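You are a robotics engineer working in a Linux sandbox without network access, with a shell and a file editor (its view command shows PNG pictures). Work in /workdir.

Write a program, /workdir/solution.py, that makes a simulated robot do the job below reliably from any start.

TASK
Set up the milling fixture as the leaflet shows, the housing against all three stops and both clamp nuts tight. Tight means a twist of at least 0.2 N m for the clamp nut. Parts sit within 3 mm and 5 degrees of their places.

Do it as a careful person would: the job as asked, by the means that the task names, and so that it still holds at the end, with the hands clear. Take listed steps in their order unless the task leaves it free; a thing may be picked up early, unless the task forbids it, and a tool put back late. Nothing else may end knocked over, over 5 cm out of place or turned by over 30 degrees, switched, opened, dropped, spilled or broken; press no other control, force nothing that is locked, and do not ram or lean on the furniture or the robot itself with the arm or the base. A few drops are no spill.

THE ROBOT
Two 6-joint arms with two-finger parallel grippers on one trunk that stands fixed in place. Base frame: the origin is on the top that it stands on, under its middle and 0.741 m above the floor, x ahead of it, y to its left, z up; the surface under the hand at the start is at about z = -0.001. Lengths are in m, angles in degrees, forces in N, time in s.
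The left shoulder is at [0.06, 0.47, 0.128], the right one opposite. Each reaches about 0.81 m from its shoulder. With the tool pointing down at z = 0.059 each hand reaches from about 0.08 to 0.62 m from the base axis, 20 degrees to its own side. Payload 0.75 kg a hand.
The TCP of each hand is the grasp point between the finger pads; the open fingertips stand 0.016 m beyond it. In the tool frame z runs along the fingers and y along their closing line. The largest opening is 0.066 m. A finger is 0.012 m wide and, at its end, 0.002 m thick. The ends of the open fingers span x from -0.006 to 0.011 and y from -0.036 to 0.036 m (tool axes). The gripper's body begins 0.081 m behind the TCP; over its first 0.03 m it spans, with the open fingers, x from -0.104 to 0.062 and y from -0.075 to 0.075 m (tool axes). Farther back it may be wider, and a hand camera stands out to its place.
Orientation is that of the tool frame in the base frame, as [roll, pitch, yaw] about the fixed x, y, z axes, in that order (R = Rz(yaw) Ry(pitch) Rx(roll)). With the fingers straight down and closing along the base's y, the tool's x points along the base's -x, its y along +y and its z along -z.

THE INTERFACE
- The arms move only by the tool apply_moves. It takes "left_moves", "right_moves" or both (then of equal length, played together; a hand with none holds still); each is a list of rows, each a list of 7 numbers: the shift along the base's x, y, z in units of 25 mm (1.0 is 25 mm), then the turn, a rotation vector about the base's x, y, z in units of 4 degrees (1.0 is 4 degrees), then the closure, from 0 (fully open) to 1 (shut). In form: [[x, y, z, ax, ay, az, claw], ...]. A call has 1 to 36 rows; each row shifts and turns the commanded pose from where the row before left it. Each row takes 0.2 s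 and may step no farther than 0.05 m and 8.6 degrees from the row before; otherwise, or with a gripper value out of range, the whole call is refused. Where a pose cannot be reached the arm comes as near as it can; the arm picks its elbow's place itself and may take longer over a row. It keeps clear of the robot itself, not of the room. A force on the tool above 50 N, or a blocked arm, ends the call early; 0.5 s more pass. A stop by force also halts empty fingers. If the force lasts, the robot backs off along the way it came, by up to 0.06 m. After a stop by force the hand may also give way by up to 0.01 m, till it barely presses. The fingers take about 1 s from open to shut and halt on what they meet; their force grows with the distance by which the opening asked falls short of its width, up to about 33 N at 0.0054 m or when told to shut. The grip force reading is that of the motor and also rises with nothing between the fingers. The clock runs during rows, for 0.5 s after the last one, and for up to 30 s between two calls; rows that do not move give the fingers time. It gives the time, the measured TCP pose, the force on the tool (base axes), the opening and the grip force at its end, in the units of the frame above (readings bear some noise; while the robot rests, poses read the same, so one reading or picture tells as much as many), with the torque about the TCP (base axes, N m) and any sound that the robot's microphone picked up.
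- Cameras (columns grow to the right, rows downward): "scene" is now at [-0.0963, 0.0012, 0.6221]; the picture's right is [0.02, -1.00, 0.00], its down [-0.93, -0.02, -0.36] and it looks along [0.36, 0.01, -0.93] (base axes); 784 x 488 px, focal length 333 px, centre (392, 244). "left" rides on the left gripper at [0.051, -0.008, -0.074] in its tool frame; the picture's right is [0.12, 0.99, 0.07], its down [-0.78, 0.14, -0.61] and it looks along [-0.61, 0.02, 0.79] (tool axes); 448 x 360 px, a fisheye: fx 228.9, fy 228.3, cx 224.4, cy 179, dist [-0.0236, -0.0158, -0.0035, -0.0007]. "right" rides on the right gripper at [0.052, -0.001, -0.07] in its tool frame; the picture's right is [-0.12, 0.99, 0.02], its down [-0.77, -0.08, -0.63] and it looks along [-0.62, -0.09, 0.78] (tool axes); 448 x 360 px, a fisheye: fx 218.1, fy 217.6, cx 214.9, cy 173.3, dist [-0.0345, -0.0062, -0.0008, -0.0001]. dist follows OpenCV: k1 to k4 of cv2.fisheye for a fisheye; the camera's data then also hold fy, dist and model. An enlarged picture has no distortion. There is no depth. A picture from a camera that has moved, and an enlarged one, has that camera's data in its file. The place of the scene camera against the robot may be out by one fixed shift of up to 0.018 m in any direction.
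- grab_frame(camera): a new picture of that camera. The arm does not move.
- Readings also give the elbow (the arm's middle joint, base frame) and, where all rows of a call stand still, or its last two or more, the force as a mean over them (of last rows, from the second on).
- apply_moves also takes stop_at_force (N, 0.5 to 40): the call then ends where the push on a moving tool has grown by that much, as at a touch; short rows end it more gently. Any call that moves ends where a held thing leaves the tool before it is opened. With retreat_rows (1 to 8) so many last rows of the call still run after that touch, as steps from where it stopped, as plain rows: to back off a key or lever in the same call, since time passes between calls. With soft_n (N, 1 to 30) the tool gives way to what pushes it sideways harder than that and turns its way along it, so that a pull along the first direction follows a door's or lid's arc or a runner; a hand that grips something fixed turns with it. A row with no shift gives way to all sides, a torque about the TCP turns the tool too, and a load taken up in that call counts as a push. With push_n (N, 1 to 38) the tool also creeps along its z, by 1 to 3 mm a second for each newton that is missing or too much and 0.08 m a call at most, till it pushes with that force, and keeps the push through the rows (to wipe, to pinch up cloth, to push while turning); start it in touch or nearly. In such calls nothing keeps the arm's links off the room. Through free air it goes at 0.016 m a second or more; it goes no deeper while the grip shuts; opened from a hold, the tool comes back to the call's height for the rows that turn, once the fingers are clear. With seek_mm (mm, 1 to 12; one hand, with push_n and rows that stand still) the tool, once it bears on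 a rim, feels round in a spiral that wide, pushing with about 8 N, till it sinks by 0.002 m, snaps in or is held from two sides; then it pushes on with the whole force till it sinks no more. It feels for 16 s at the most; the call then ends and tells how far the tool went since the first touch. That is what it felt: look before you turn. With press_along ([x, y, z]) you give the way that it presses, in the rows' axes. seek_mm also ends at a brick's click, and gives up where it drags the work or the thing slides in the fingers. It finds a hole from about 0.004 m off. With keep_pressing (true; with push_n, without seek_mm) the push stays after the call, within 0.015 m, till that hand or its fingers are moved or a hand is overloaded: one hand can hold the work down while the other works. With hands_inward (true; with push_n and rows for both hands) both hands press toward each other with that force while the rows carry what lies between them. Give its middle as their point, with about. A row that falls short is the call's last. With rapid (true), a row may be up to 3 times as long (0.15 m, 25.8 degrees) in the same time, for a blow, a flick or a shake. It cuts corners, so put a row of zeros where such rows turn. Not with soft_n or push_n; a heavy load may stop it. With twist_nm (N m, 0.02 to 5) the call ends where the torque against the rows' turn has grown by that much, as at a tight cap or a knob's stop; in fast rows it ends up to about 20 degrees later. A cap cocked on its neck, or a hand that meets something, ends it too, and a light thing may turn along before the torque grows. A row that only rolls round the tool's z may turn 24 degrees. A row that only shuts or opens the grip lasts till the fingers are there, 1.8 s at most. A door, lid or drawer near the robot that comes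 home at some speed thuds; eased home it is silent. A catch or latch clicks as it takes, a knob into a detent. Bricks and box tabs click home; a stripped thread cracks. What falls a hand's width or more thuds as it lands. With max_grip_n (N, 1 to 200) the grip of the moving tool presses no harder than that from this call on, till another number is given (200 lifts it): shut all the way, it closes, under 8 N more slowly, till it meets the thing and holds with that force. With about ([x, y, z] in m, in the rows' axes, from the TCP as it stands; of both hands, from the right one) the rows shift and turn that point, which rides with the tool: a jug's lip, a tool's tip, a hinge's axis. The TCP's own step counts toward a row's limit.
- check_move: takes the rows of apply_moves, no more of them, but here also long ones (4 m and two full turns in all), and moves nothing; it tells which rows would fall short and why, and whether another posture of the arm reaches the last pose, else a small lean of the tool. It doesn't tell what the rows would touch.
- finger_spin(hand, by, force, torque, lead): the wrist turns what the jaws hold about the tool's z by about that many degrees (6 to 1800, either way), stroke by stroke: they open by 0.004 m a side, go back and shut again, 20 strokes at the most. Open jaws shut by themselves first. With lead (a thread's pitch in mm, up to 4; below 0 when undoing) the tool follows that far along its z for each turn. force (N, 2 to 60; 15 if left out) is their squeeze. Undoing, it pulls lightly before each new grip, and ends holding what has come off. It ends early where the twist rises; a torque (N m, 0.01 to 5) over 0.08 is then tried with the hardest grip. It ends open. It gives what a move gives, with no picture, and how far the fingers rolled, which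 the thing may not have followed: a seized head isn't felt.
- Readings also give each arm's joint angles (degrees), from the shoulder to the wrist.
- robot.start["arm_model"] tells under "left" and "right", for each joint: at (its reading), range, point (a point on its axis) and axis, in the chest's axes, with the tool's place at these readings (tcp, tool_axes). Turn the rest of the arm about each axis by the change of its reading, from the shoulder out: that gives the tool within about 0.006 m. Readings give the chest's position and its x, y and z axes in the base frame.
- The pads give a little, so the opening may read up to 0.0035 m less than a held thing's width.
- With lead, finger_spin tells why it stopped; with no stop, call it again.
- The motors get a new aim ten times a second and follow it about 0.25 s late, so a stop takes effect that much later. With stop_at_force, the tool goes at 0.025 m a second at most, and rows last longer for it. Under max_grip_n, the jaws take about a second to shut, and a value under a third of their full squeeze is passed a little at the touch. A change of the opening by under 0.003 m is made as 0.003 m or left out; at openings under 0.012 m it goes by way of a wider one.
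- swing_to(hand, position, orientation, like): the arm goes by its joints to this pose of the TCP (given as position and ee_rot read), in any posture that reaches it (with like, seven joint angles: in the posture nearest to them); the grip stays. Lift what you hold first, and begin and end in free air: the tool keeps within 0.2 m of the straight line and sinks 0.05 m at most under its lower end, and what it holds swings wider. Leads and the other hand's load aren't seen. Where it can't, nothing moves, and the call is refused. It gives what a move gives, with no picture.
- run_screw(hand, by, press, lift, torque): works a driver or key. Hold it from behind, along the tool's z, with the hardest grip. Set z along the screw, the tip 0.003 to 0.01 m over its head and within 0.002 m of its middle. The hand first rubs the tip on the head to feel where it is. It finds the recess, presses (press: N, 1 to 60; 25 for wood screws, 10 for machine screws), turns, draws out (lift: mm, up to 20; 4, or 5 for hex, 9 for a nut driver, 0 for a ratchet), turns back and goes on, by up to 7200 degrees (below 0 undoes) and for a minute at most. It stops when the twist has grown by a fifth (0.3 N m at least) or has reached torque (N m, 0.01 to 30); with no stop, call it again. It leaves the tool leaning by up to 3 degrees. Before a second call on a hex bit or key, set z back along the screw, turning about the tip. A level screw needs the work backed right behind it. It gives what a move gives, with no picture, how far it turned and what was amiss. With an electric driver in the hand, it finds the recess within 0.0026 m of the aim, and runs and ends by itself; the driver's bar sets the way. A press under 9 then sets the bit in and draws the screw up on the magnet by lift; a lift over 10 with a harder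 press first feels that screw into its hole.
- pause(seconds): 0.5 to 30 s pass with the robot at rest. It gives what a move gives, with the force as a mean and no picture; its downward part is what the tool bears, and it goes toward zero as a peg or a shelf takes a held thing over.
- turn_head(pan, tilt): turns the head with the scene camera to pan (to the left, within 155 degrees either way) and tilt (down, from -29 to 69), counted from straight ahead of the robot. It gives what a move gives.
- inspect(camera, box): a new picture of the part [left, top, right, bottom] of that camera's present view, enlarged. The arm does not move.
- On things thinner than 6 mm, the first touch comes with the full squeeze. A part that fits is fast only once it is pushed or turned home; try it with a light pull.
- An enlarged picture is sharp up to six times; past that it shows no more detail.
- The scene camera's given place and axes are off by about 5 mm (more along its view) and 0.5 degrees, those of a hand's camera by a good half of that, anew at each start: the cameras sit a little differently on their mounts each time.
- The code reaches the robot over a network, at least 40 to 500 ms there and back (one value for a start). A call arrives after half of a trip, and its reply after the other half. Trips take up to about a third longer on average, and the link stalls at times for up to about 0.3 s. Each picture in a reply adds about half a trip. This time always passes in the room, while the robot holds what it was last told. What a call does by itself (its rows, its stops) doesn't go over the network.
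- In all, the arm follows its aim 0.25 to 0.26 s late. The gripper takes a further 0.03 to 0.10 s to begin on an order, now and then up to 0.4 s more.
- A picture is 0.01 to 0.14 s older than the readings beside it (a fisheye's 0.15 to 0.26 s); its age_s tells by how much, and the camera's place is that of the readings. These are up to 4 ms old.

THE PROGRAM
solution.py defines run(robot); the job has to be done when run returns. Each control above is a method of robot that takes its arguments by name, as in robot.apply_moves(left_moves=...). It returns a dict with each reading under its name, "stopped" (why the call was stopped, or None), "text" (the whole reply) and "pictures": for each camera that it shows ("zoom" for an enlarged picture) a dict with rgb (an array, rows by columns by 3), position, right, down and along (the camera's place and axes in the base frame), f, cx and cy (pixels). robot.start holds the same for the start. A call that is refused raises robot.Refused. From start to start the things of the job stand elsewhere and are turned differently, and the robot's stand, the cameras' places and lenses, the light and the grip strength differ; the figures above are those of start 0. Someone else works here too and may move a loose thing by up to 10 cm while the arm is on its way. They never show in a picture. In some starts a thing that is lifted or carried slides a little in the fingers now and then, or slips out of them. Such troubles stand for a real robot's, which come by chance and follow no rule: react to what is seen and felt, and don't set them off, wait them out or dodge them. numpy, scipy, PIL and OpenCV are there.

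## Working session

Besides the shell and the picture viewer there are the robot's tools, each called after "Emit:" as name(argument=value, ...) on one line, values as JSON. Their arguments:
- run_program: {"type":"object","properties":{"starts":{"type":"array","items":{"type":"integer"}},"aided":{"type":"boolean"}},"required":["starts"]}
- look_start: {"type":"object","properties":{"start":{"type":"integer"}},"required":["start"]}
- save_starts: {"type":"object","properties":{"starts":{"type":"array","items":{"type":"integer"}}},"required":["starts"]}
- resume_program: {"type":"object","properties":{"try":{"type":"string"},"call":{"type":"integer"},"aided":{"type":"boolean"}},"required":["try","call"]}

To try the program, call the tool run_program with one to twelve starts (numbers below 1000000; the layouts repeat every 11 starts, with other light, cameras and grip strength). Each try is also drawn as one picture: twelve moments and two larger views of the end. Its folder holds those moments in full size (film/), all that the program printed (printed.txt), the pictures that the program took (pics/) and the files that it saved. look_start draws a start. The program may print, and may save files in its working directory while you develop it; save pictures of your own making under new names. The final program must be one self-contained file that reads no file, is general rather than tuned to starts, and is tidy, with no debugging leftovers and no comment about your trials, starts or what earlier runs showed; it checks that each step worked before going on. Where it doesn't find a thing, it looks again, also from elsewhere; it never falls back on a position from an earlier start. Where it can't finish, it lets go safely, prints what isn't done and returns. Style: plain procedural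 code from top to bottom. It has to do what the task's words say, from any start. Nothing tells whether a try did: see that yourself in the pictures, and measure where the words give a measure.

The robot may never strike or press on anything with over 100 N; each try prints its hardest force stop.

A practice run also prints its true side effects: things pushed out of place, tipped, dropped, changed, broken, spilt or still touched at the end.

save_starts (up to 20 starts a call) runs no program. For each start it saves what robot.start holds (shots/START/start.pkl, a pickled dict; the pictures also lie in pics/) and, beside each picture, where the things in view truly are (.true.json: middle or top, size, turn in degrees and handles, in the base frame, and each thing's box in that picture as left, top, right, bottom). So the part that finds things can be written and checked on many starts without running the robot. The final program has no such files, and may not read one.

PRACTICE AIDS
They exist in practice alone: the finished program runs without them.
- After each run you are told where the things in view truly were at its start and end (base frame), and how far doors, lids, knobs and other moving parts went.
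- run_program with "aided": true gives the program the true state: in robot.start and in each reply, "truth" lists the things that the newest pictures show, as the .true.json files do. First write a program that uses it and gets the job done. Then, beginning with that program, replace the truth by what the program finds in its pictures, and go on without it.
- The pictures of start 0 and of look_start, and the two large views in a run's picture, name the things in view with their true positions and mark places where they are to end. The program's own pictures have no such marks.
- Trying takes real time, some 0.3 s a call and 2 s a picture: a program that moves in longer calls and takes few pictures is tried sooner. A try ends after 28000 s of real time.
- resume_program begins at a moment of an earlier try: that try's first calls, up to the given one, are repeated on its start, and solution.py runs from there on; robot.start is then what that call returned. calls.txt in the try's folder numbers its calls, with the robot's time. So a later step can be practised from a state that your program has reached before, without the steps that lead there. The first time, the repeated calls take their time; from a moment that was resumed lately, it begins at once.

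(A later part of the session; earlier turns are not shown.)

```bash
cd /workdir && cat src/a_base.py src/b_shapes.py src/c_arm.py
```

```text
"""Set up the milling fixture as the leaflet shows.

Lengths are in mm and angles in degrees; poses are 4x4 matrices in the base frame.
Shapes are given at nominal size; their common scale is measured at each start.
"""
import itertools

import cv2
import numpy as np
from numpy.linalg import inv, norm
from scipy import ndimage
from scipy.optimize import least_squares
from scipy.spatial.transform import Rotation

DEG = np.pi / 180
UP = np.array([0.0, 0.0, 1.0])


# ---------------------------------------------------------------- poses

def rot_x(angle):
    c, s = np.cos(angle * DEG), np.sin(angle * DEG)
    return np.array([[1, 0, 0], [0, c, -s], [0, s, c]])


def rot_y(angle):
    c, s = np.cos(angle * DEG), np.sin(angle * DEG)
    return np.array([[c, 0, s], [0, 1, 0], [-s, 0, c]])


def rot_z(angle):
    c, s = np.cos(angle * DEG), np.sin(angle * DEG)
    return np.array([[c, -s, 0], [s, c, 0], [0, 0, 1]])


def pose(position=(0, 0, 0), rotation=np.eye(3)):
    T = np.eye(4)
    T[:3, :3], T[:3, 3] = rotation, position
    return T


def from_vector(v):
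    return pose(v[:3], cv2.Rodrigues(np.asarray(v[3:6], float) * DEG)[0])


def to_vector(T):
    return np.r_[T[:3, 3], Rotation.from_matrix(T[:3, :3]).as_rotvec() / DEG]


def apply(T, points):
    return np.asarray(points, float) @ T[:3, :3].T + T[:3, 3]


def shifted(T, step):
    return pose(T[:3, 3] + step, T[:3, :3])


def unit(v):
    return v / (norm(v, axis=-1, keepdims=True) + 1e-12)


def angle_between(a, b):
    return np.arccos(np.clip(unit(a) @ unit(b), -1, 1)) / DEG


def heading(v):
    return np.arctan2(v[1], v[0]) / DEG


def wrapped(angle):
    return (angle + 180) % 360 - 180
# ---------------------------------------------------------------- shapes

def ring(radius, z, x=0.0, y=0.0):
    turn = np.arange(32) * np.pi / 16
    return np.c_[x + radius * np.cos(turn), y + radius * np.sin(turn), np.full(32, z)]


def oblong(x0, x1, y0, y1, z):
    return np.array([(x0, y0, z), (x1, y0, z), (x1, y1, z), (x0, y1, z)], float)


def edge_points(a, b, normal, other, spacing):
    """Rows of point, direction and the normals of the two faces that meet along the edge from a to b."""
    count = max(1, round(norm(b - a) / spacing))
    return [np.r_[a + (b - a) * t, unit(b - a), normal, other] for t in (np.arange(count) + .5) / count]


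def solid(*outlines, spacing=2.0):
    """A convex body through the given outlines: its faces and points along its edges."""
    outlines = np.array(outlines, float)
    middle = outlines.mean((0, 1))
    ahead = np.roll(outlines, -1, 1)
    sides = unit(np.cross(ahead[1:] - outlines[:-1], outlines[1:] - ahead[:-1]))
    caps = [np.broadcast_to(unit(np.cross(o[1] - o[0], o[2] - o[1])), (1, *o.shape)) for o in outlines[[0, -1]]]
    normals, anchors = np.concatenate([caps[0], sides, caps[1]]), np.concatenate([outlines[:1], outlines])
    normals = normals * np.sign(((anchors - middle) * normals).sum(-1, keepdims=True))
    edges = []
    for i, j in np.ndindex(outlines.shape[:2]):
        edges += edge_points(outlines[i, j], ahead[i, j], normals[i, j], normals[i + 1, j], spacing)
        if i:
            edges += edge_points(outlines[i - 1, j], outlines[i, j], normals[i, j - 1], normals[i, j], spacing)
    corners = outlines.reshape(-1, 3)
    normals = np.unique(normals.reshape(-1, 3).round(6), axis=0)
    return {"normals": normals, "offsets": (corners @ normals.T).max(0), "edges": np.array(edges),
            "corners": corners, "middle": middle, "radius": norm(corners - middle, axis=1).max()}


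def turned(*profile, x=0.0, y=0.0):
    return solid(*[ring(radius, z, x, y) for radius, z in profile])


def cuboid(x0, x1, y0, y1, z0, z1, spacing=2.0):
    return solid(oblong(x0, x1, y0, y1, z0), oblong(x0, x1, y0, y1, z1), spacing=spacing)


def mark(outline, normal=UP):
    """The edge of a bore or a label on a face."""
    return np.array([row for a, b in zip(outline, np.roll(outline, -1, 0)) for row in edge_points(a, b, normal, 0 * UP, 2)])


def shape(solids, marks=(), **facts):
    corners = np.concatenate([s["corners"] for s in solids])
    return dict(facts, solids=solids, edges=np.concatenate([s["edges"] for s in solids] + list(marks)), corners=corners,
                middle=(corners.min(0) + corners.max(0)) / 2, size=norm(np.ptp(corners, axis=0)))


def shank(y=0.0):
    return turned((3.6, -13), (4.9, -11), (4.9, 0), y=y)


def pin(radius, height, chamfer, colour):
    head = turned((radius, 0), (radius, height - chamfer), (radius - chamfer, height))
    return shape([head, shank()], spots=[((0, 0, height - 2), colour)], width=2 * radius, height=height,
                 round=True, pegged=True, grip=(0, max(2.7, height - 18)))


PLATE_HEIGHT, RACK_HEIGHT, SHANK_LENGTH = 22, 20, 13
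STUD_TOP, THREAD_TOP, PITCH = 63, 60, 1.25
HOLE_RADIUS = 5.17
# The plate's frame lies in the middle of its top, x to the right and y away as seen from its front.
HOLES = np.array([(x, y, 0) for x, y in (
    (-38, 18), (-38, -18), (38, 0), (-34, 38), (34, 38), (-60, -21), (-118, 0), (118, 0),
    (70, -48), (94, -48), (-82, 48), (82, 48), (-82, -48), (0, -48))], float)
# Middle and leeway of brightness, red against green and green against blue, counted from the plate's grey.
COLOURS = {"gold": ((-.3, .23, 1.05), (.5, .22, .57)), "black": ((-.9, 0, 0), (.52, .14, .14)),
           "grey": ((0, 0, 0), (.38, .09, .12)), "white": ((.5, 0, 0), (.6, .08, .1)),
           "red": ((-.45, .92, .13), (.6, .5, .55)), "blue": ((-.43, -.1, -.68), (.45, .25, .38))}
STRAP_SIDE = np.array([(-46, 0, 0), (45, 0, 0), (45, 0, 6), (29, 0, 12), (-46, 0, 12)])
LEAFLET_SIDE = np.array([(0, 0, 0), (0, 190, 0), (0, 150, 265)])
SHAPES = {
    "rest pad": pin(8, 12, 1, "gold"),
    "stop pin": pin(9.5, 26, 2, "black"),
    "heel post": pin(8, 42, 1, "grey"),
    "housing": shape([cuboid(-50, 50, -28, 28, 0, 30, 3)],
                     [mark(ring(15, 30, -10)), mark(oblong(12, 33, -6, 6, 30)),
                      mark(ring(4.25, 30, 22, 14)[::2]), mark(ring(4.25, 30, 22, -14)[::2])],
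                     spots=[((22.5, 0, 30), "blue")], width=56, height=30, round=False, pegged=False, grip=(0, 12)),
    "setting block": shape([cuboid(-10.8, 10.8, -19.8, -.2, 15.9, 27.8), cuboid(-10.8, 10.8, -19.8, 19.8, 0, 15.9),
                            shank(-12), shank(12)], [mark(oblong(-10, 10, 1, 19, 16))],
                           spots=[((0, -10, 24), "red")], width=40, height=28, round=False, pegged=True, grip=(0, 4)),
    "strap": shape([solid(STRAP_SIDE - [0, 12, 0], STRAP_SIDE + [0, 12, 0], spacing=2.5)],
                   [mark(ring(5.5, 12)[::2]), mark(ring(5.5, 0)[::2], -UP)],
                   spots=[((x, 0, 8), "black") for x in (-36, -18, 18)], width=24, height=12,
                   round=False, pegged=False, grip=(0, 2.7)),
    "nut": shape([turned((13, 0), (14, 1), (14, 14), (13, 15))], [mark(ring(4.75, 15)), mark(ring(4.75, 0), -UP)],
                 spots=[(spot, "white") for spot in ring(9, 15)[::11]], width=28, height=15,
                 round=True, pegged=False, grip=(0, 3.5)),
    "leaflet": shape([solid(LEAFLET_SIDE - [210, 0, 0], LEAFLET_SIDE + [210, 0, 0], spacing=10)],
                     spots=[((x, 23, 40), "white") for x in (-182, 182)]),
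    "plate": shape([cuboid(-140, 140, -70, 70, -PLATE_HEIGHT, 0, 6)]
                   + [turned((5, 0), (5, 51), (4, 53), x=x) for x in (-82, 82)]
                   + [turned((3.9, 53), (3.9, THREAD_TOP - .5), (2.7, STUD_TOP), x=x) for x in (-82, 82)],
                   [mark(ring(HOLE_RADIUS, 0, x, y)) for x, y, _ in HOLES] + [mark(oblong(-140, -100, -70, -62, 0))],
                   spots=[((-120, -66, 0), "red")]),
}
# The leaflet's steps in their order: each part and its seat in the plate's frame (x, y, z, turn).
STEPS = ([("rest pad", (*hole, 0)) for hole in HOLES[:3]] + [("stop pin", (*hole, 0)) for hole in HOLES[3:6]]
         + [("housing", (-.5, .5, 12, 0))] + [("heel post", (*hole, 0)) for hole in HOLES[6:8]]
         + [("setting block", (82, -48, 0, -90)), ("strap", (-82, 0, 42, 0)), ("strap", (82, 0, 42, 180)),
            ("nut", (82, 0, 54, 0)), ("nut", (-82, 0, 54, 0))])

# The mast and the feet of the arms, in the base frame.
MAST = [turned((50, 0), (50, 45)), turned((32, 45), (32, 110)),
        solid(oblong(-22, 22, -22, 22, 110), oblong(-118, -74, -22, 22, 470), spacing=99)]
ARM_FOOT = [cuboid(-215, 102, -102, 102, -10, 8, 99), cuboid(-170, 0, -55, 55, 8, 80, 99),
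            turned((80, 8), (80, 80)), turned((60, 80), (60, 170))]
FLOOR = [cuboid(-60, 60, -60, 60, -20, 0, 99)]

# The gripper in the tool's frame. A finger is given as on the +y side with the jaws shut.
WIDEST = 66
FINGERTIPS = np.array([3.5, 0, 16.2])
FINGER_END = (oblong(-1.4, 8.5, 0, 1.55, 16.2), oblong(-15.8, 16.8, 3.95, 19.6, -25))
FINGER_ROOT = (oblong(-19, 20, 4, 23, -25), oblong(-28, 31, 4, 27, -38), oblong(-28, 31, 4, 27, -81))

HAND = [(oblong(*sides, z0), oblong(*sides, z1)) for *sides, z0, z1 in (
    (20, 66, -28, 28, -66, -105), (-28, 28, -75, 75, -81, -105), (-112, 0, -36, 36, -98, -145), (-35, 35, -40, 40, -105, -230))]


def fingers(width, sections):
    return [solid(*(np.array(outlines) + [0, width / 2, 0]) * [1, side, 1], spacing=1.0)
            for outlines in sections for side in (1, -1)]


def scaled(T, scale):
    return pose(T[:3, 3], T[:3, :3] * scale)
# ---------------------------------------------------------------- the arms

# Joints: waist, shoulder from the vertical, elbow from straight, forearm roll, wrist pitch, wrist roll.
JOINT_LOW = np.array([-150, -80, 22, -100, 14, -170])
JOINT_HIGH = np.array([150, 78, 160, 100, 120, 170])
# Spread of an arm's errors: joint zeros, joint flex per N m, place of its foot, seat of its camera.
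ERROR_SPREAD = np.array([3, 2, 2, 4, 3, 3, 0, .08, .15, .3, .4, 0,
                         3, 3, 3, .3, .3, .1, 3.5, 3, 4.5, .35, .35, .35])


def forward(arm, q):
    waist = rot_z(q[0])
    forearm = waist @ rot_y(q[1] + q[2])
    tool = forearm @ rot_z(q[3]) @ rot_y(q[4]) @ rot_z(q[5])
    links = np.column_stack([(waist @ rot_y(q[1]))[:, 2], forearm[:, 2], tool[:, 2]])
    return pose(arm["shoulder"] + links @ arm["links"], tool)


def inverse(arm, T):
    upper, fore, hand = arm["links"]
    wrist = T[:3, 3] - hand * T[:3, 2] - arm["shoulder"]
    elbow = np.arccos(np.clip((wrist @ wrist - upper ** 2 - fore ** 2) / (2 * upper * fore), -1, 1))
    lean = np.arctan2(norm(wrist[:2]), wrist[2]) - np.arctan2(fore * np.sin(elbow), upper + fore * np.cos(elbow))
    M = (rot_z(heading(wrist)) @ rot_y((lean + elbow) / DEG)).T @ T[:3, :3]
    return np.array([heading(wrist) * DEG, lean, elbow, np.arctan2(M[1, 2], M[0, 2]),
                     np.arccos(np.clip(M[2, 2], -1, 1)), np.arctan2(M[2, 1], -M[2, 0])]) / DEG


def weight_torques(q):
    """Rough torque of the arm's own weight on each joint, in N m."""
    forearm = rot_y(q[1] + q[2])
    rolled = forearm @ rot_z(q[3])
    hand = (rolled @ rot_y(q[4]))[:, 2]
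    wrist = 0.8 * np.array([-hand[1], hand[0], 0])
    elbow = wrist[1] + 4.0 * forearm[0, 2]
    return np.array([0, elbow + 6.5 * np.sin(q[1] * DEG), elbow, wrist @ forearm[:, 2], wrist @ rolled[:, 1], 0])


def true_pose(arm, q, errors):
    return from_vector(errors[12:18]) @ forward(arm, q + errors[:6] + errors[6:12] * weight_torques(q))


def joints_for(arm, T):
    """The joint readings at which the tool truly stands at T."""
    errors = arm["errors"]
    q = inverse(arm, inv(from_vector(errors[12:18])) @ T) - errors[:6]
    q[5] = wrapped(q[5])
    return q - errors[6:12] * weight_torques(q)


def joint_margin(q):
    return min((q - JOINT_LOW).min(), (JOINT_HIGH - q).min())


def tool_pose(arm):
    return true_pose(arm, arm["joints"], arm["errors"])


def camera_seat(arm):
    return from_vector(arm["errors"][18:]) @ arm["mount"]


def read_pose(reading, side):
    turn = Rotation.from_euler("xyz", reading[side + "_ee_rot"], degrees=True).as_matrix()
    return pose(np.array(reading[side + "_position"]) * 1000, turn)


def given_camera(picture):
    return pose(np.array(picture["position"]) * 1000, Rotation.from_matrix(
        np.column_stack([picture["right"], picture["down"], picture["along"]])).as_matrix())


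def make_arm(robot, side):
    start = robot.start
    model = start["arm_model"][side]
    points = np.array([model["point"][1], model["point"][3], model["point"][5], model["tcp"]]) * 1000
    arm = {"robot": robot, "side": side, "shoulder": points[0] + np.array(start["chest position"]) * 1000,
           "links": norm(np.diff(points, axis=0), axis=1), "errors": np.zeros(24), "claw": 0.0,
           "command": read_pose(start, side), "offset": np.zeros(6), "lens": start["pictures"][side],
           "sights": [], "fingertips seen": [], "held": None,
           "mount": inv(read_pose(start, side)) @ given_camera(start["pictures"][side])}
    take_reading(arm, start)
    return arm


def take_reading(arm, reply):
    side = arm["side"]
    arm["reply"] = reply
    arm["joints"] = inverse(arm, read_pose(reply, side))
    arm["width"] = reply[side + "_grip_width"] * 1000
    arm["force"] = np.array(reply[side + "_ft_force"])


def dead_band(q):
    """How far each joint's command may lead it before friction lets it move."""
    return np.array([.32, .1, .43, .06, .06, .1]) + np.array([0, .075, 0, 0, 0, 0]) * np.abs(weight_torques(q))


def sag(q):
    return np.array([0, .14, .3, 1.0, 1.0, 0]) * weight_torques(q) - [0, .8, .8, 0, 0, 0]


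def strain(arm):
    """How far each joint's command leads it against friction and whatever the hand touches."""
    return inverse(arm, arm["command"]) - arm["joints"] + sag(arm["joints"]) - arm["offset"]


def play(arm, commands, touching=False, **options):
    """Send commanded poses as rows. Tells whether all of them ran."""
    for first in range(0, len(commands), 36):
        rows = []
        for T in commands[first:first + 36]:
            turn = to_vector(pose(rotation=T[:3, :3] @ arm["command"][:3, :3].T))[3:]
            rows.append([float(v) for v in (*(T[:3, 3] - arm["command"][:3, 3]) / 25, *turn / 4, arm["claw"])])
            arm["command"] = T
        reply = arm["robot"].apply_moves(**{arm["side"] + "_moves": rows}, **options)
        take_reading(arm, reply)
        if "heard" in reply["text"]: log("HEARD", reply["text"].split("heard")[1][:60])  #DBG
        if reply["stopped"] or "out of reach" in reply["text"]:
            log("STOP", arm["side"], reply["stopped"] or reply["text"].split("out of reach")[1][:150], arm["force"])  #DBG
            arm["command"] = read_pose(reply, arm["side"])
            return False
    if not touching:
        band = dead_band(arm["joints"])
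        arm["offset"] += strain(arm) - np.clip(strain(arm), -band, band)
        if np.abs(arm["offset"]).max() > 3:
            log("RESYNC", arm["offset"])  #DBG
            arm["command"], arm["offset"] = forward(arm, inverse(arm, arm["command"]) - arm["offset"]), np.zeros(6)
    return True


def route(arm, start, goal, stride):
    """Poses from start to goal that go round the shoulder and keep the wrist within its range."""
    q0, q1 = inverse(arm, start), inverse(arm, goal)
    ends = [T[:3, 3] - arm["shoulder"] for T in (start, goal)]
    c0, c1 = (np.array([norm(p[:2]), heading(p), p[2]]) for p in ends)
    for count in itertools.count(max(1, int(norm(ends[1] - ends[0]) / stride))):
        poses = [start]
        for t in np.arange(1, count + 1) / count:
            reach, azimuth, height = c0 + (c1 - c0) * t
            poses.append(pose(arm["shoulder"] + rot_z(azimuth) @ [reach, 0, height],
                              forward(arm, q0 + (q1 - q0) * t)[:3, :3]))
        steps = np.array([to_vector(inv(a) @ b) for a, b in zip(poses, poses[1:])])
        if norm(steps[:, :3], axis=1).max() <= stride and norm(steps[:, 3:], axis=1).max() <= 8.4:
            return poses[1:]


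def move(arm, goals, stride=45, rest=0, **options):
    """Go through true tool poses, allowing for the sag and the friction of the joints, then rest for some rows."""
    q, command = arm["joints"], arm["command"]
    slack = np.clip(strain(arm), -dead_band(q), dead_band(q))
    commands = []
    for goal in goals:
        target = joints_for(arm, goal)
        slack = np.where(np.abs(target - q) > 0.05, np.sign(target - q) * dead_band(target), slack)
        end = forward(arm, target + arm["offset"] + slack - sag(target))
        commands += route(arm, command, end, stride)
        q, command = target, end
    return play(arm, commands + [command] * rest, **options)


def settle(arm, goal, tolerance, point=FINGERTIPS, tries=9):
    """Correct till a point of the tool is where the goal has it, within a tolerance sideways and one in height."""
    for attempt in range(tries + 1):
        miss = apply(goal, point) - apply(tool_pose(arm), point)
        aside, high = norm(miss[:2]) / tolerance[0], abs(miss[2]) / tolerance[1]
        if max(aside, high) < 1 + attempt / tries * .6:
            trace("settled", attempt, miss)  #DBG
            return True
        step = np.clip(.8 * miss * [1, 1, high > .6], -8, 8)
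        if attempt == tries or arm["force"][2] > 12 and step[2] <= 0 or not move(arm, [shifted(tool_pose(arm), step)]):
            log("not settled", attempt, miss, arm["force"])  #DBG
            return False


def dipped(arm, T, depth):
    """The pose lowered by the shoulder alone, so that the other joints stay where friction holds them."""
    q = joints_for(arm, T)
    q[1] += depth / norm((T[:3, 3] - arm["shoulder"])[:2]) / DEG
    return true_pose(arm, q, arm["errors"])


def set_opening(arm, width):
    arm["claw"] = float(np.clip(1 - width / WIDEST, 0, 1))
    return play(arm, [arm["command"]], touching=True)


def pointing_down(position, yaw=0):
    return pose(position, rot_z(yaw) @ rot_y(180))


def parking_pose(arm):
    """High on the arm's own side, out of the scene camera's way."""
    return pointing_down([270, 0.85 * arm["shoulder"][1], 270])
```

```bash
cd /workdir && cat src/d_cam.py src/e_match.py src/f_world.py src/g_calib.py
```

```text
# ---------------------------------------------------------------- pictures

def project(view, points):
    """Pixels of base-frame points in a view."""
    X = apply(inv(view["pose"]), points)
    return X[..., :2] / np.maximum(X[..., 2:], 1e-3) * view["f"] + [view["cx"] - .5, view["cy"] - .5]


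def rays(view, pixels):
    xy = (np.asarray(pixels, float) - [view["cx"] - .5, view["cy"] - .5]) / view["f"]
    return np.concatenate([xy, np.ones_like(xy[..., :1])], -1) @ view["pose"][:3, :3].T


def sample(image, pixels):
    pixels = np.clip(pixels, -9, 9999).astype(np.float32)
    return cv2.remap(image, pixels[..., 0], pixels[..., 1], cv2.INTER_LINEAR, borderMode=cv2.BORDER_REPLICATE)


def in_picture(view, pixels, margin=2):
    return ((pixels >= margin) & (pixels <= np.array(view["rgb"].shape[1::-1]) - 1 - margin)).all(-1)


def enlarge(robot, camera, lens, points):
    """An enlarged picture that holds the given points of the camera's own frame."""
    radius = norm(points[:, :2], axis=1, keepdims=True) + 1e-9
    angle = np.minimum(np.arctan2(radius, points[:, 2:]), 1.4)
    if "dist" in lens:
        spread = angle * (1 + sum(k * angle ** (2 * i + 2) for i, k in enumerate(lens["dist"])))
    else:
        spread = np.tan(angle)
    pixels = points[:, :2] / radius * spread * lens["f"] + [lens["cx"], lens["cy"]]
    size = np.array(lens["rgb"].shape[1::-1])
    low = np.clip(pixels.min(0), 0, size - 24)
    high = np.clip(pixels.max(0) + 1, low + 24, size)
    view = dict(robot.inspect(camera=camera, box=[int(v) for v in (*low, *high)])["pictures"]["zoom"])
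    view["tone"] = np.log(view["rgb"].astype(np.float32) + 20)
    return view


def hand_view(arm, points):
    camera = tool_pose(arm) @ camera_seat(arm)
    view = enlarge(arm["robot"], arm["side"], arm["lens"], apply(inv(camera), points))
    arm["joints"] = inverse(arm, given_camera(view) @ inv(arm["mount"]))
    view["pose"] = tool_pose(arm) @ camera_seat(arm)
    view.update(tool=tool_pose(arm), width=arm["width"], read=read_pose(arm["reply"], arm["side"]))  #DBG
    keep_view(view, arm)  #DBG
    return view


def scene_view(job, points):
    view = enlarge(job["robot"], "scene", job["lens"], apply(inv(job["camera"]), points))
    view["pose"] = job["camera"]
    keep_view(view, None)  #DBG
    return view


def box_corners(low, high):
    return np.array(list(itertools.product(*zip(low, high))), float)


# ---------------------------------------------------------------- the plate's holes as a measuring mark

def dark_spots(view, plate, reach):
    """Hole-sized dark spots in the plane of the plate's top, in the plate's frame."""
    u, v = np.meshgrid(np.arange(-reach[0], reach[0]), np.arange(-reach[1], reach[1]))
    pixels = project(view, apply(plate, np.dstack([u, v, 0 * u])))
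    flat = cv2.GaussianBlur(sample(view["tone"].mean(2), pixels), (0, 0), .8)
    around = np.sort([np.roll(flat, np.round(rot_z(a)[:2, 0] * 9).astype(int), (0, 1)) for a in range(0, 360, 30)], 0)
    score = cv2.GaussianBlur(around[:3].mean(0) - cv2.GaussianBlur(flat, (0, 0), 2), (0, 0), 1.2)
    peaks = (score == ndimage.maximum_filter(score, 9)) & (score > .08) & in_picture(view, pixels)
    return (u[peaks] + 1j * v[peaks])[np.argsort(-score[peaks])[:40]]


def match_holes(view, plate, reach, turn):
    """Pair dark spots with the hole pattern, turned by no more than the given angle. Gives holes and pixels."""
    spots, holes = dark_spots(view, plate, reach), HOLES[:, 0] + 1j * HOLES[:, 1]
    first, second = np.nonzero(~np.eye(len(spots), dtype=bool))
    best = 0, np.zeros((0, 3)), np.zeros((0, 2))
    for a, b in itertools.combinations(holes, 2):
        factor = (spots[first] - spots[second]) / (a - b)
        fits = (np.abs(np.log(np.abs(factor))) < .2) & (np.abs(np.angle(factor)) <= turn * DEG)
        if abs(a - b) < 60 or not fits.any():
            continue
        gaps = np.abs((factor[fits, None] * (holes - a) + spots[first[fits], None])[:, :, None] - spots)
        votes = np.exp(-(gaps.min(2) / 4) ** 2).sum(1)
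        if votes.max() > best[0]:
            gaps = gaps[votes.argmax()]
            seen = spots[gaps.argmin(1)[gaps.min(1) < 6]]
            pixels = project(view, apply(plate, np.c_[seen.real, seen.imag, 0 * seen.real]))
            best = votes.max(), HOLES[gaps.min(1) < 6], pixels
    return best[1:]


def hole_rims(view, plate, window):
    """Fit a circle to each open hole's rim. Gives the holes and the pixels of their middles."""
    grey = view["rgb"].astype(np.float32).mean(2)
    out = np.array([rot_z(a)[:, 0] for a in np.arange(32) * 11.25])
    radii = np.arange(HOLE_RADIUS - window, HOLE_RADIUS + window, .1)
    basis = np.c_[out[:, :2], np.ones(32)]
    holes, middles = [], []
    for hole in HOLES:
        pixels = project(view, apply(plate, hole + out[:, None] * radii[:, None]))
        if not in_picture(view, pixels).all():
            continue
        steepest = ndimage.gaussian_filter1d(sample(grey, pixels), 3, order=1, mode="nearest").argmax(1)
        weights = usable = (steepest > 0) * (steepest < len(radii) - 1) * 1.0
        for _ in range(5):
            circle = np.linalg.lstsq(basis * weights[:, None], radii[steepest] * weights, rcond=None)[0]
            off = basis @ circle - radii[steepest]
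            weights = usable / (1 + (off / .3) ** 2)
        if (np.abs(off) < .6).sum() >= 23 and abs(circle[2] - HOLE_RADIUS) < .7:
            holes.append(hole)
            middles.append(hole + [circle[0], circle[1], 0])
    return np.reshape(holes, (-1, 3)), project(view, apply(plate, np.reshape(middles, (-1, 3))))


def fit_points(view, guess, points, pixels, spread):
    """The pose near the guess that shows the points at the pixels, its covariance and the misfit in pixels."""
    def misfit(x):
        return np.r_[(project(view, apply(guess @ from_vector(x), points)) - pixels).ravel() / .2, x / spread]
    fit = least_squares(misfit, np.zeros(6), loss="soft_l1", f_scale=3)
    return guess @ from_vector(fit.x), inv(fit.jac.T @ fit.jac), np.median(np.abs(fit.fun[:-6])) * .2


def sight_plate(view, plate, scale, reach=(220, 150), turn=20):
    """The camera's pose in the frame of the nominal-size plate, with its covariance; None if it isn't seen."""
    view = dict(view, pose=resized(inv(plate) @ view["pose"], 1 / scale))
    loose = np.array([300, 300, 100, 8, 8, 200])
    holes, pixels = match_holes(view, pose(), reach, turn)
    if len(holes) < 6:
        return None
    sight = rays(view, pixels)
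    flat = view["pose"][:2, 3] - sight[:, :2] * view["pose"][2, 3] / sight[:, 2:]
    factor, middle = np.polyfit(holes[:, :2] @ [1, 1j], flat @ [1, 1j], 1)
    found = pose([middle.real, middle.imag, 0], rot_z(np.angle(factor) / DEG))
    for window in (3, 2):
        found = fit_points(view, found, holes, pixels, loose)[0]
        holes, pixels = hole_rims(view, found, window)
        if len(holes) < 6:
            return None
    found, covariance, misfit = fit_points(view, found, holes, pixels, loose)
    return (inv(found) @ view["pose"], covariance) if misfit < .3 else None


def resized(T, factor):
    return pose(T[:3, 3] * factor, T[:3, :3])
# ---------------------------------------------------------------- matching shapes to pictures

def hidden(points, eye, bodies):
    """Which points lie behind one of the bodies, each a pair of solids and their frame."""
    covered = np.zeros(len(points), bool)
    for solids, frame in bodies:
        back = inv(frame)
        origin = apply(back, eye)
        sight = apply(back, points) - origin
        for body in solids:
            if not (norm(np.cross(unit(sight), body["middle"] - origin), axis=1) < body["radius"]).any():
                continue
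            rate = sight @ body["normals"].T + 1e-9
            crossing = (body["offsets"] - .15 - body["normals"] @ origin) / rate
            enter, leave = np.where(rate < 0, crossing, 0).max(1), np.where(rate > 0, crossing, 1).min(1)
            covered |= np.maximum(enter, 0) < np.minimum(leave, 1)
    return covered


def seen_edges(view, form, frame, others=()):
    """The rows of a shape's edge points that show in a view, and which of them are on its outline."""
    eye = view["pose"][:3, 3]
    edges = form["edges"]
    sight = unit(apply(inv(frame), eye) - edges[:, :3])
    first, second = (sight * edges[:, 6:9]).sum(1), (sight * edges[:, 9:]).sum(1)
    crease = ((edges[:, 6:9] * edges[:, 9:]).sum(1) < .95) & (np.minimum(first, second) > .1)
    outline = (first > 0) != (second > 0)
    edges, outline = edges[crease | outline], outline[crease | outline]
    free = ~hidden(apply(frame, edges[:, :3]), eye, [(form["solids"], frame), *others])
    return edges[free], outline[free]


def edge_pixels(view, edges, frame):
    """Pixels of edge points and the unit normals of the edges in the picture."""
    pixels = project(view, apply(frame, edges[:, :3]))
    along = unit(project(view, apply(frame, edges[:, :3] + .1 * edges[:, 3:6])) - pixels)
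    return pixels, along[:, ::-1] * [1, -1]


def pixels_per_mm(view, point):
    return view["f"] / max(apply(inv(view["pose"]), point)[2], 1)


def gradients(view, blur):
    """Steps of brightness and hue across and down the picture."""
    key = ("gradients", round(blur * 4))
    if key not in view:
        blur = key[1] / 4
        mixed = view["tone"] @ np.float32([[1 / 3, 1.4, 0], [1 / 3, -1.4, 1], [1 / 3, 0, -1]])
        smooth = cv2.GaussianBlur(mixed, (0, 0), blur) * np.float32(np.hypot(blur, 1) * 2.5 / 8)
        view[key] = cv2.Sobel(smooth, -1, 1, 0), cv2.Sobel(smooth, -1, 0, 1)
    return view[key]


def edge_strength(across, down, normal_x, normal_y):
    """The step across an edge of the given normal, and how surely that is such an edge, from 0 to 1."""
    step = ((across * normal_x + down * normal_y) ** 2).sum(-1)
    whole = (across ** 2 + down ** 2).sum(-1) + 1e-9
    return np.sqrt(step), step / (step + .12 ** 2) * (step / whole) ** 4


def nearest_edges(view, pixels, normals, window, blur):
    """For each edge point the offset to the likeliest edge along its normal, and that edge's strength."""
    offsets = np.linspace(-window, window, 2 * int(window / .5) + 3)
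    spots = pixels[:, None] + normals[:, None] * offsets[:, None]
    step, strength = edge_strength(*(sample(g, spots) for g in gradients(view, blur)), *normals.T[:, :, None, None])
    left, middle, right = step[:, :-2], step[:, 1:-1], step[:, 2:]
    strength = strength[:, 1:-1] * (middle > left) * (middle >= right)
    pick = np.arange(len(pixels)), (strength * middle ** .3 * np.exp(-(offsets[1:-1] / window) ** 2)).argmax(1)
    between = (left - right)[pick] / np.minimum(2 * (left - 2 * middle + right)[pick], -1e-6)
    return offsets[1:-1][pick[1]] + np.clip(between, -1, 1) * (offsets[1] - offsets[0]), strength[pick]


def refine(sights, form, guess, scale, freedom, window):
    """Fit a shape's edges to pairs of a view and the bodies that may hide it.

    The columns of freedom are the shifts and turns, in the shape's frame, that are to be expected.
    Gives the pose and the share of its edges that the pictures bear out.
    """
    x, score = np.zeros(freedom.shape[1]), 0.0
    for reach in (window, window, window * .6, window * .4, 0, 0):
        T = guess @ from_vector(freedom @ x)
        terms = []
        for view, others in sights:
            edges, outline = seen_edges(view, form, scaled(T, scale), others)
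            pixels, normals = edge_pixels(view, edges, scaled(T, scale))
            inside = in_picture(view, pixels, 3)
            if inside.sum() < 12:
                continue
            edges, outline, pixels, normals = edges[inside], outline[inside], pixels[inside], normals[inside]
            zoom = pixels_per_mm(view, apply(T, edges[:, :3].mean(0) * scale))
            fine = max(.9, .3 * zoom)
            span = max(reach * zoom, 2 * fine)
            offsets, strength = nearest_edges(view, pixels, normals, span, max(.7, .14 * zoom))
            slopes = [((project(view, apply(guess @ from_vector(freedom @ (x + dx)), edges[:, :3] * scale)) - pixels)
                       * normals).sum(1) / .01 for dx in np.eye(len(x)) * .01]
            terms.append(np.c_[np.transpose(slopes) / fine, offsets / fine, strength, np.where(outline, 1, .4),
                               np.full(len(pixels), .35 * span / fine)])
        if not terms:
            return T, 0.0
        terms = np.concatenate(terms)
        slopes, (offsets, strength, worth, limit) = terms[:, :-4], terms[:, -4:].T
        change = np.zeros(len(x))
        for _ in range(6):
            weights = strength * worth / (1 + ((slopes @ change - offsets) / limit) ** 2) ** 2 * .5
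            change = np.linalg.solve((slopes.T * weights) @ slopes + np.eye(len(x)), (slopes.T * weights) @ offsets - x)
        x += change
        score = np.average(strength * np.exp(-(slopes @ change - offsets) ** 2 / 2), weights=worth)
    return guess @ from_vector(freedom @ x), score


def edge_maps(view, shrink):
    """Widened edge strengths for eight directions in the picture made smaller."""
    key = ("maps", shrink)
    if key not in view:
        across, down = (cv2.resize(g, None, fx=1 / shrink, fy=1 / shrink, interpolation=cv2.INTER_LINEAR)
                        for g in gradients(view, .7 * shrink))
        maps = [edge_strength(across, down, *np.float32(rot_z(22.5 * i)[:2, 0]))[1] for i in range(8)]
        view[key] = np.array([np.pad(cv2.blur(cv2.dilate(m, np.ones((3, 3))), (3, 3)) - .7 * cv2.blur(m, (13, 13)), 1)
                              for m in maps])
    return view[key]


def sweep(view, form, frame, others, shifts, cell):
    """Rough scores of a shape at many shifts from its frame."""
    edges, outline = seen_edges(view, form, frame, others)
    edges = np.concatenate([edges[outline], edges[~outline][::2]])
    if len(edges) < 12:
        return np.zeros(len(shifts))
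    edges = edges[np.linspace(0, len(edges) - 1, min(len(edges), 70)).astype(int)]
    normals = edge_pixels(view, edges, frame)[1]
    direction = np.round(np.arctan2(normals[:, 1], normals[:, 0]) * 8 / np.pi).astype(int) % 8
    shrink = max(1, round(cell * pixels_per_mm(view, frame[:3, 3]) / 2))
    maps = edge_maps(view, shrink)
    pixels = (project(view, apply(frame, edges[:, :3]) + shifts[:, None]) + .5) / shrink + 1
    column, row = np.clip(pixels, 0, np.array(maps.shape[:0:-1]) - 1).astype(int).transpose(2, 0, 1)
    return maps[direction, row, column].mean(1)


def on_a_top(T, spread, turn, height=0.0, tilt=0.0):
    """The freedom of a thing that lies on something: it may slide and turn, and little else."""
    back = T[:3, :3].T
    return np.kron(np.eye(2), back) * [spread, spread, height, tilt, tilt, turn]
# ---------------------------------------------------------------- what stands where

def bodies(job, without=None):
    """Everything that is known to stand in the room, as pairs of solids and their frame."""
    held = [arm["held"] for arm in job["arms"]]
    things = [thing for thing in job["things"] if not any(thing is other for other in (without, *held))]
    return ([(SHAPES[thing["kind"]]["solids"], scaled(thing["pose"], job["scale"])) for thing in things]
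            + job["racks"] + [(SHAPES["plate"]["solids"], scaled(job["plate"], job["scale"])), (MAST, pose())]
            + [(ARM_FOOT, pose(arm["shoulder"] * [1, 1, 0])) for arm in job["arms"]])


def distances(points, solids, frame):
    """About how far each point lies outside a body, up to 30 mm."""
    local, gaps = apply(inv(frame), points), np.full(len(points), 30.0)
    for body in solids:
        near = ((local - body["middle"]) ** 2).sum(1) < (body["radius"] + 30) ** 2
        if near.any():
            gaps[near] = np.minimum(gaps[near], (local[near] @ body["normals"].T - body["offsets"]).max(1))
    return gaps


def lattice(outlines, counts):
    """Points all through a body between oblong outlines."""
    a, b, c = (t.reshape(-1, 1) for t in np.meshgrid(*(np.linspace(0, 1, n) for n in counts)))
    layers = [o[0] + a * (o[1] - o[0]) + b * (o[3] - o[0]) for o in outlines]
    return np.concatenate([low + c * (high - low) for low, high in zip(layers, layers[1:])])


FINGER_POINTS = np.r_[lattice(FINGER_END, (5, 3, 9)), lattice(FINGER_ROOT, (6, 3, 4))]
HAND_POINTS = np.concatenate([lattice(part, (6, 6, 3)) for part in HAND])


def hand_gaps(job, T, width, around):
    """The room between the hand at T and the table and each body, less a margin that grows behind the fingertips."""
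    finger = FINGER_POINTS + [0, width / 2, 0]
    points = np.r_[finger, finger * [1, -1, 1], HAND_POINTS]
    margin, points = .5 + .05 * (FINGERTIPS[2] - points[:, 2]), apply(T, points)
    return np.array([(gaps - margin).min() for gaps in
                     [points[:, 2] - job["table"]] + [distances(points, *body) for body in around]])


def clearance(job, T, width):
    return hand_gaps(job, T, width, bodies(job)).min()


def seat_pose(job, seat):
    return job["plate"] @ pose(np.array(seat[:3]) * job["scale"], rot_z(seat[3]))


def middle_of(job, thing):
    return apply(thing["pose"], SHAPES[thing["kind"]]["middle"] * job["scale"])
# ---------------------------------------------------------------- measuring the robot against the plate

# Views of the plate: wrist roll, tilt outward, tilt sideways, distance of the camera.
CALIBRATION_VIEWS = ((0, 35, 0, 300), (-70, 20, 18, 240), (-150, 5, 0, 200), (-75, 0, 0, 190), (0, -5, 0, 190),
                     (75, 0, 0, 190), (150, 5, 0, 200), (70, 20, -18, 240), (0, 5, 0, 290))


def adjust(job):
    """Fit the plate's pose and size and the errors of both arms and all cameras to what has been seen."""
    arms = job["arms"]
    spread = np.r_[50, 50, 8, 20, .08, 11, 11, 12, .6, .6, .6, ERROR_SPREAD, ERROR_SPREAD]

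    def unpack(x):
        y = x * spread
        plate = pose([*job["first plate"][:2, 3] + y[:2], PLATE_HEIGHT - 3 + y[2]],
                     rot_z(heading(job["first plate"][:, 0]) + y[3]))
        return plate, 1 + y[4], given_camera(job["lens"]) @ from_vector(y[5:11]), y[11:].reshape(2, -1)

    def misfit(x):
        plate, scale, camera, errors = unpack(x)
        terms = [x, job["sight"][1] @ to_vector(job["sight"][0] @ inv(resized(inv(plate) @ camera, 1 / scale)))]
        for arm, own in zip(arms, errors):
            seat = from_vector(own[18:]) @ arm["mount"]
            terms += [(apply(seat, tip) - FINGERTIPS) / .25 for tip in arm["fingertips seen"]]
            for q, seen, weight in arm["sights"]:
                expected = resized(inv(plate) @ true_pose(arm, q, own) @ seat, 1 / scale)
                terms.append(weight @ to_vector(seen @ inv(expected)))
        return np.concatenate(terms)

    fit = least_squares(misfit, job.get("fit", np.zeros(len(spread))), max_nfev=5, method="dogbox", x_scale=10)
    job["fit"] = fit.x
    job["plate"], job["scale"], job["camera"], errors = unpack(fit.x)
    job["table"] = job["plate"][2, 3] - PLATE_HEIGHT * job["scale"]
    for arm, own in zip(arms, errors):
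        arm["errors"] = own
    DBG["fit"] = fit  #DBG
    log("adjust rms", np.sqrt(np.mean(fit.fun[len(spread):] ** 2)), "max", np.abs(fit.fun[len(spread):]).max(), "plate", job["plate"][:3, 3], heading(job["plate"][:, 0]), "len", job["scale"] * 280, "table", job["table"])  #DBG


def sight_weight(covariance):
    return np.linalg.cholesky(inv(covariance + np.diag([.3, .3, .25, .06, .06, .05]) ** 2)).T


def look_at_plate(job, arm, roll, outward, sideways, distance):
    """Take the hand to one view of the plate and note where its camera truly is."""
    aim = apply(job["plate"], [-np.sign(arm["shoulder"][1]) * 25, 10, 0])
    turn = rot_z(heading(aim - arm["shoulder"])) @ rot_x(sideways) @ rot_y(180 - outward) @ rot_z(roll)
    gaze = turn @ rot_y(-45 if distance > 250 and outward < 20 else -12)[:, 2]
    goal = pose(aim - gaze * distance - turn @ arm["mount"][:3, 3], turn)
    goal[2, 3] = max(goal[2, 3], 130)
    for _ in range(12):
        if joint_margin(joints_for(arm, goal)) > 0 and clearance(job, goal, 66) > 15:
            break
        goal = shifted(goal, unit(np.array([230, arm["shoulder"][1], 220]) - goal[:3, 3]) * 15)
    move(arm, [goal])
    play(arm, [arm["command"]])
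    view = hand_view(arm, apply(job["plate"], (HOLES * [1.15, 1.4, 1]) * job["scale"]))
    seen = sight_plate(view, job["plate"], job["scale"])
    trace("calibration view", view["id"], goal[:3, 3], arm["joints"], seen is not None)  #DBG
    if seen:
        arm["sights"].append((arm["joints"], seen[0], sight_weight(seen[1])))


def look_at_fingers(arm):
    """Find the empty fingers in the hand's own picture, which tells how its camera sits."""
    view = dict(hand_view(arm, apply(tool_pose(arm), box_corners((-12, -48, -10), (14, 48, 18)))), pose=arm["mount"])
    form = shape(fingers(arm["width"], [FINGER_END]))
    form["edges"] = form["edges"][form["edges"][:, 2] > -10]
    edges, outline = seen_edges(view, form, pose())
    form["edges"] = edges[outline]
    shifts = np.array(list(itertools.product(np.arange(-13.5, 14, 1.5), repeat=3)))
    guess = pose(shifts[sweep(view, form, pose(), [], shifts, 1.5).argmax()])
    found, score = refine([(view, [])], form, guess, 1, np.eye(6)[:, :3] * 8, 2)
    log("fingers", arm["side"], -found[:3, 3], score)  #DBG
    if score > .5:
        arm["fingertips seen"].append(apply(inv(arm["mount"]) @ found, FINGERTIPS))
```

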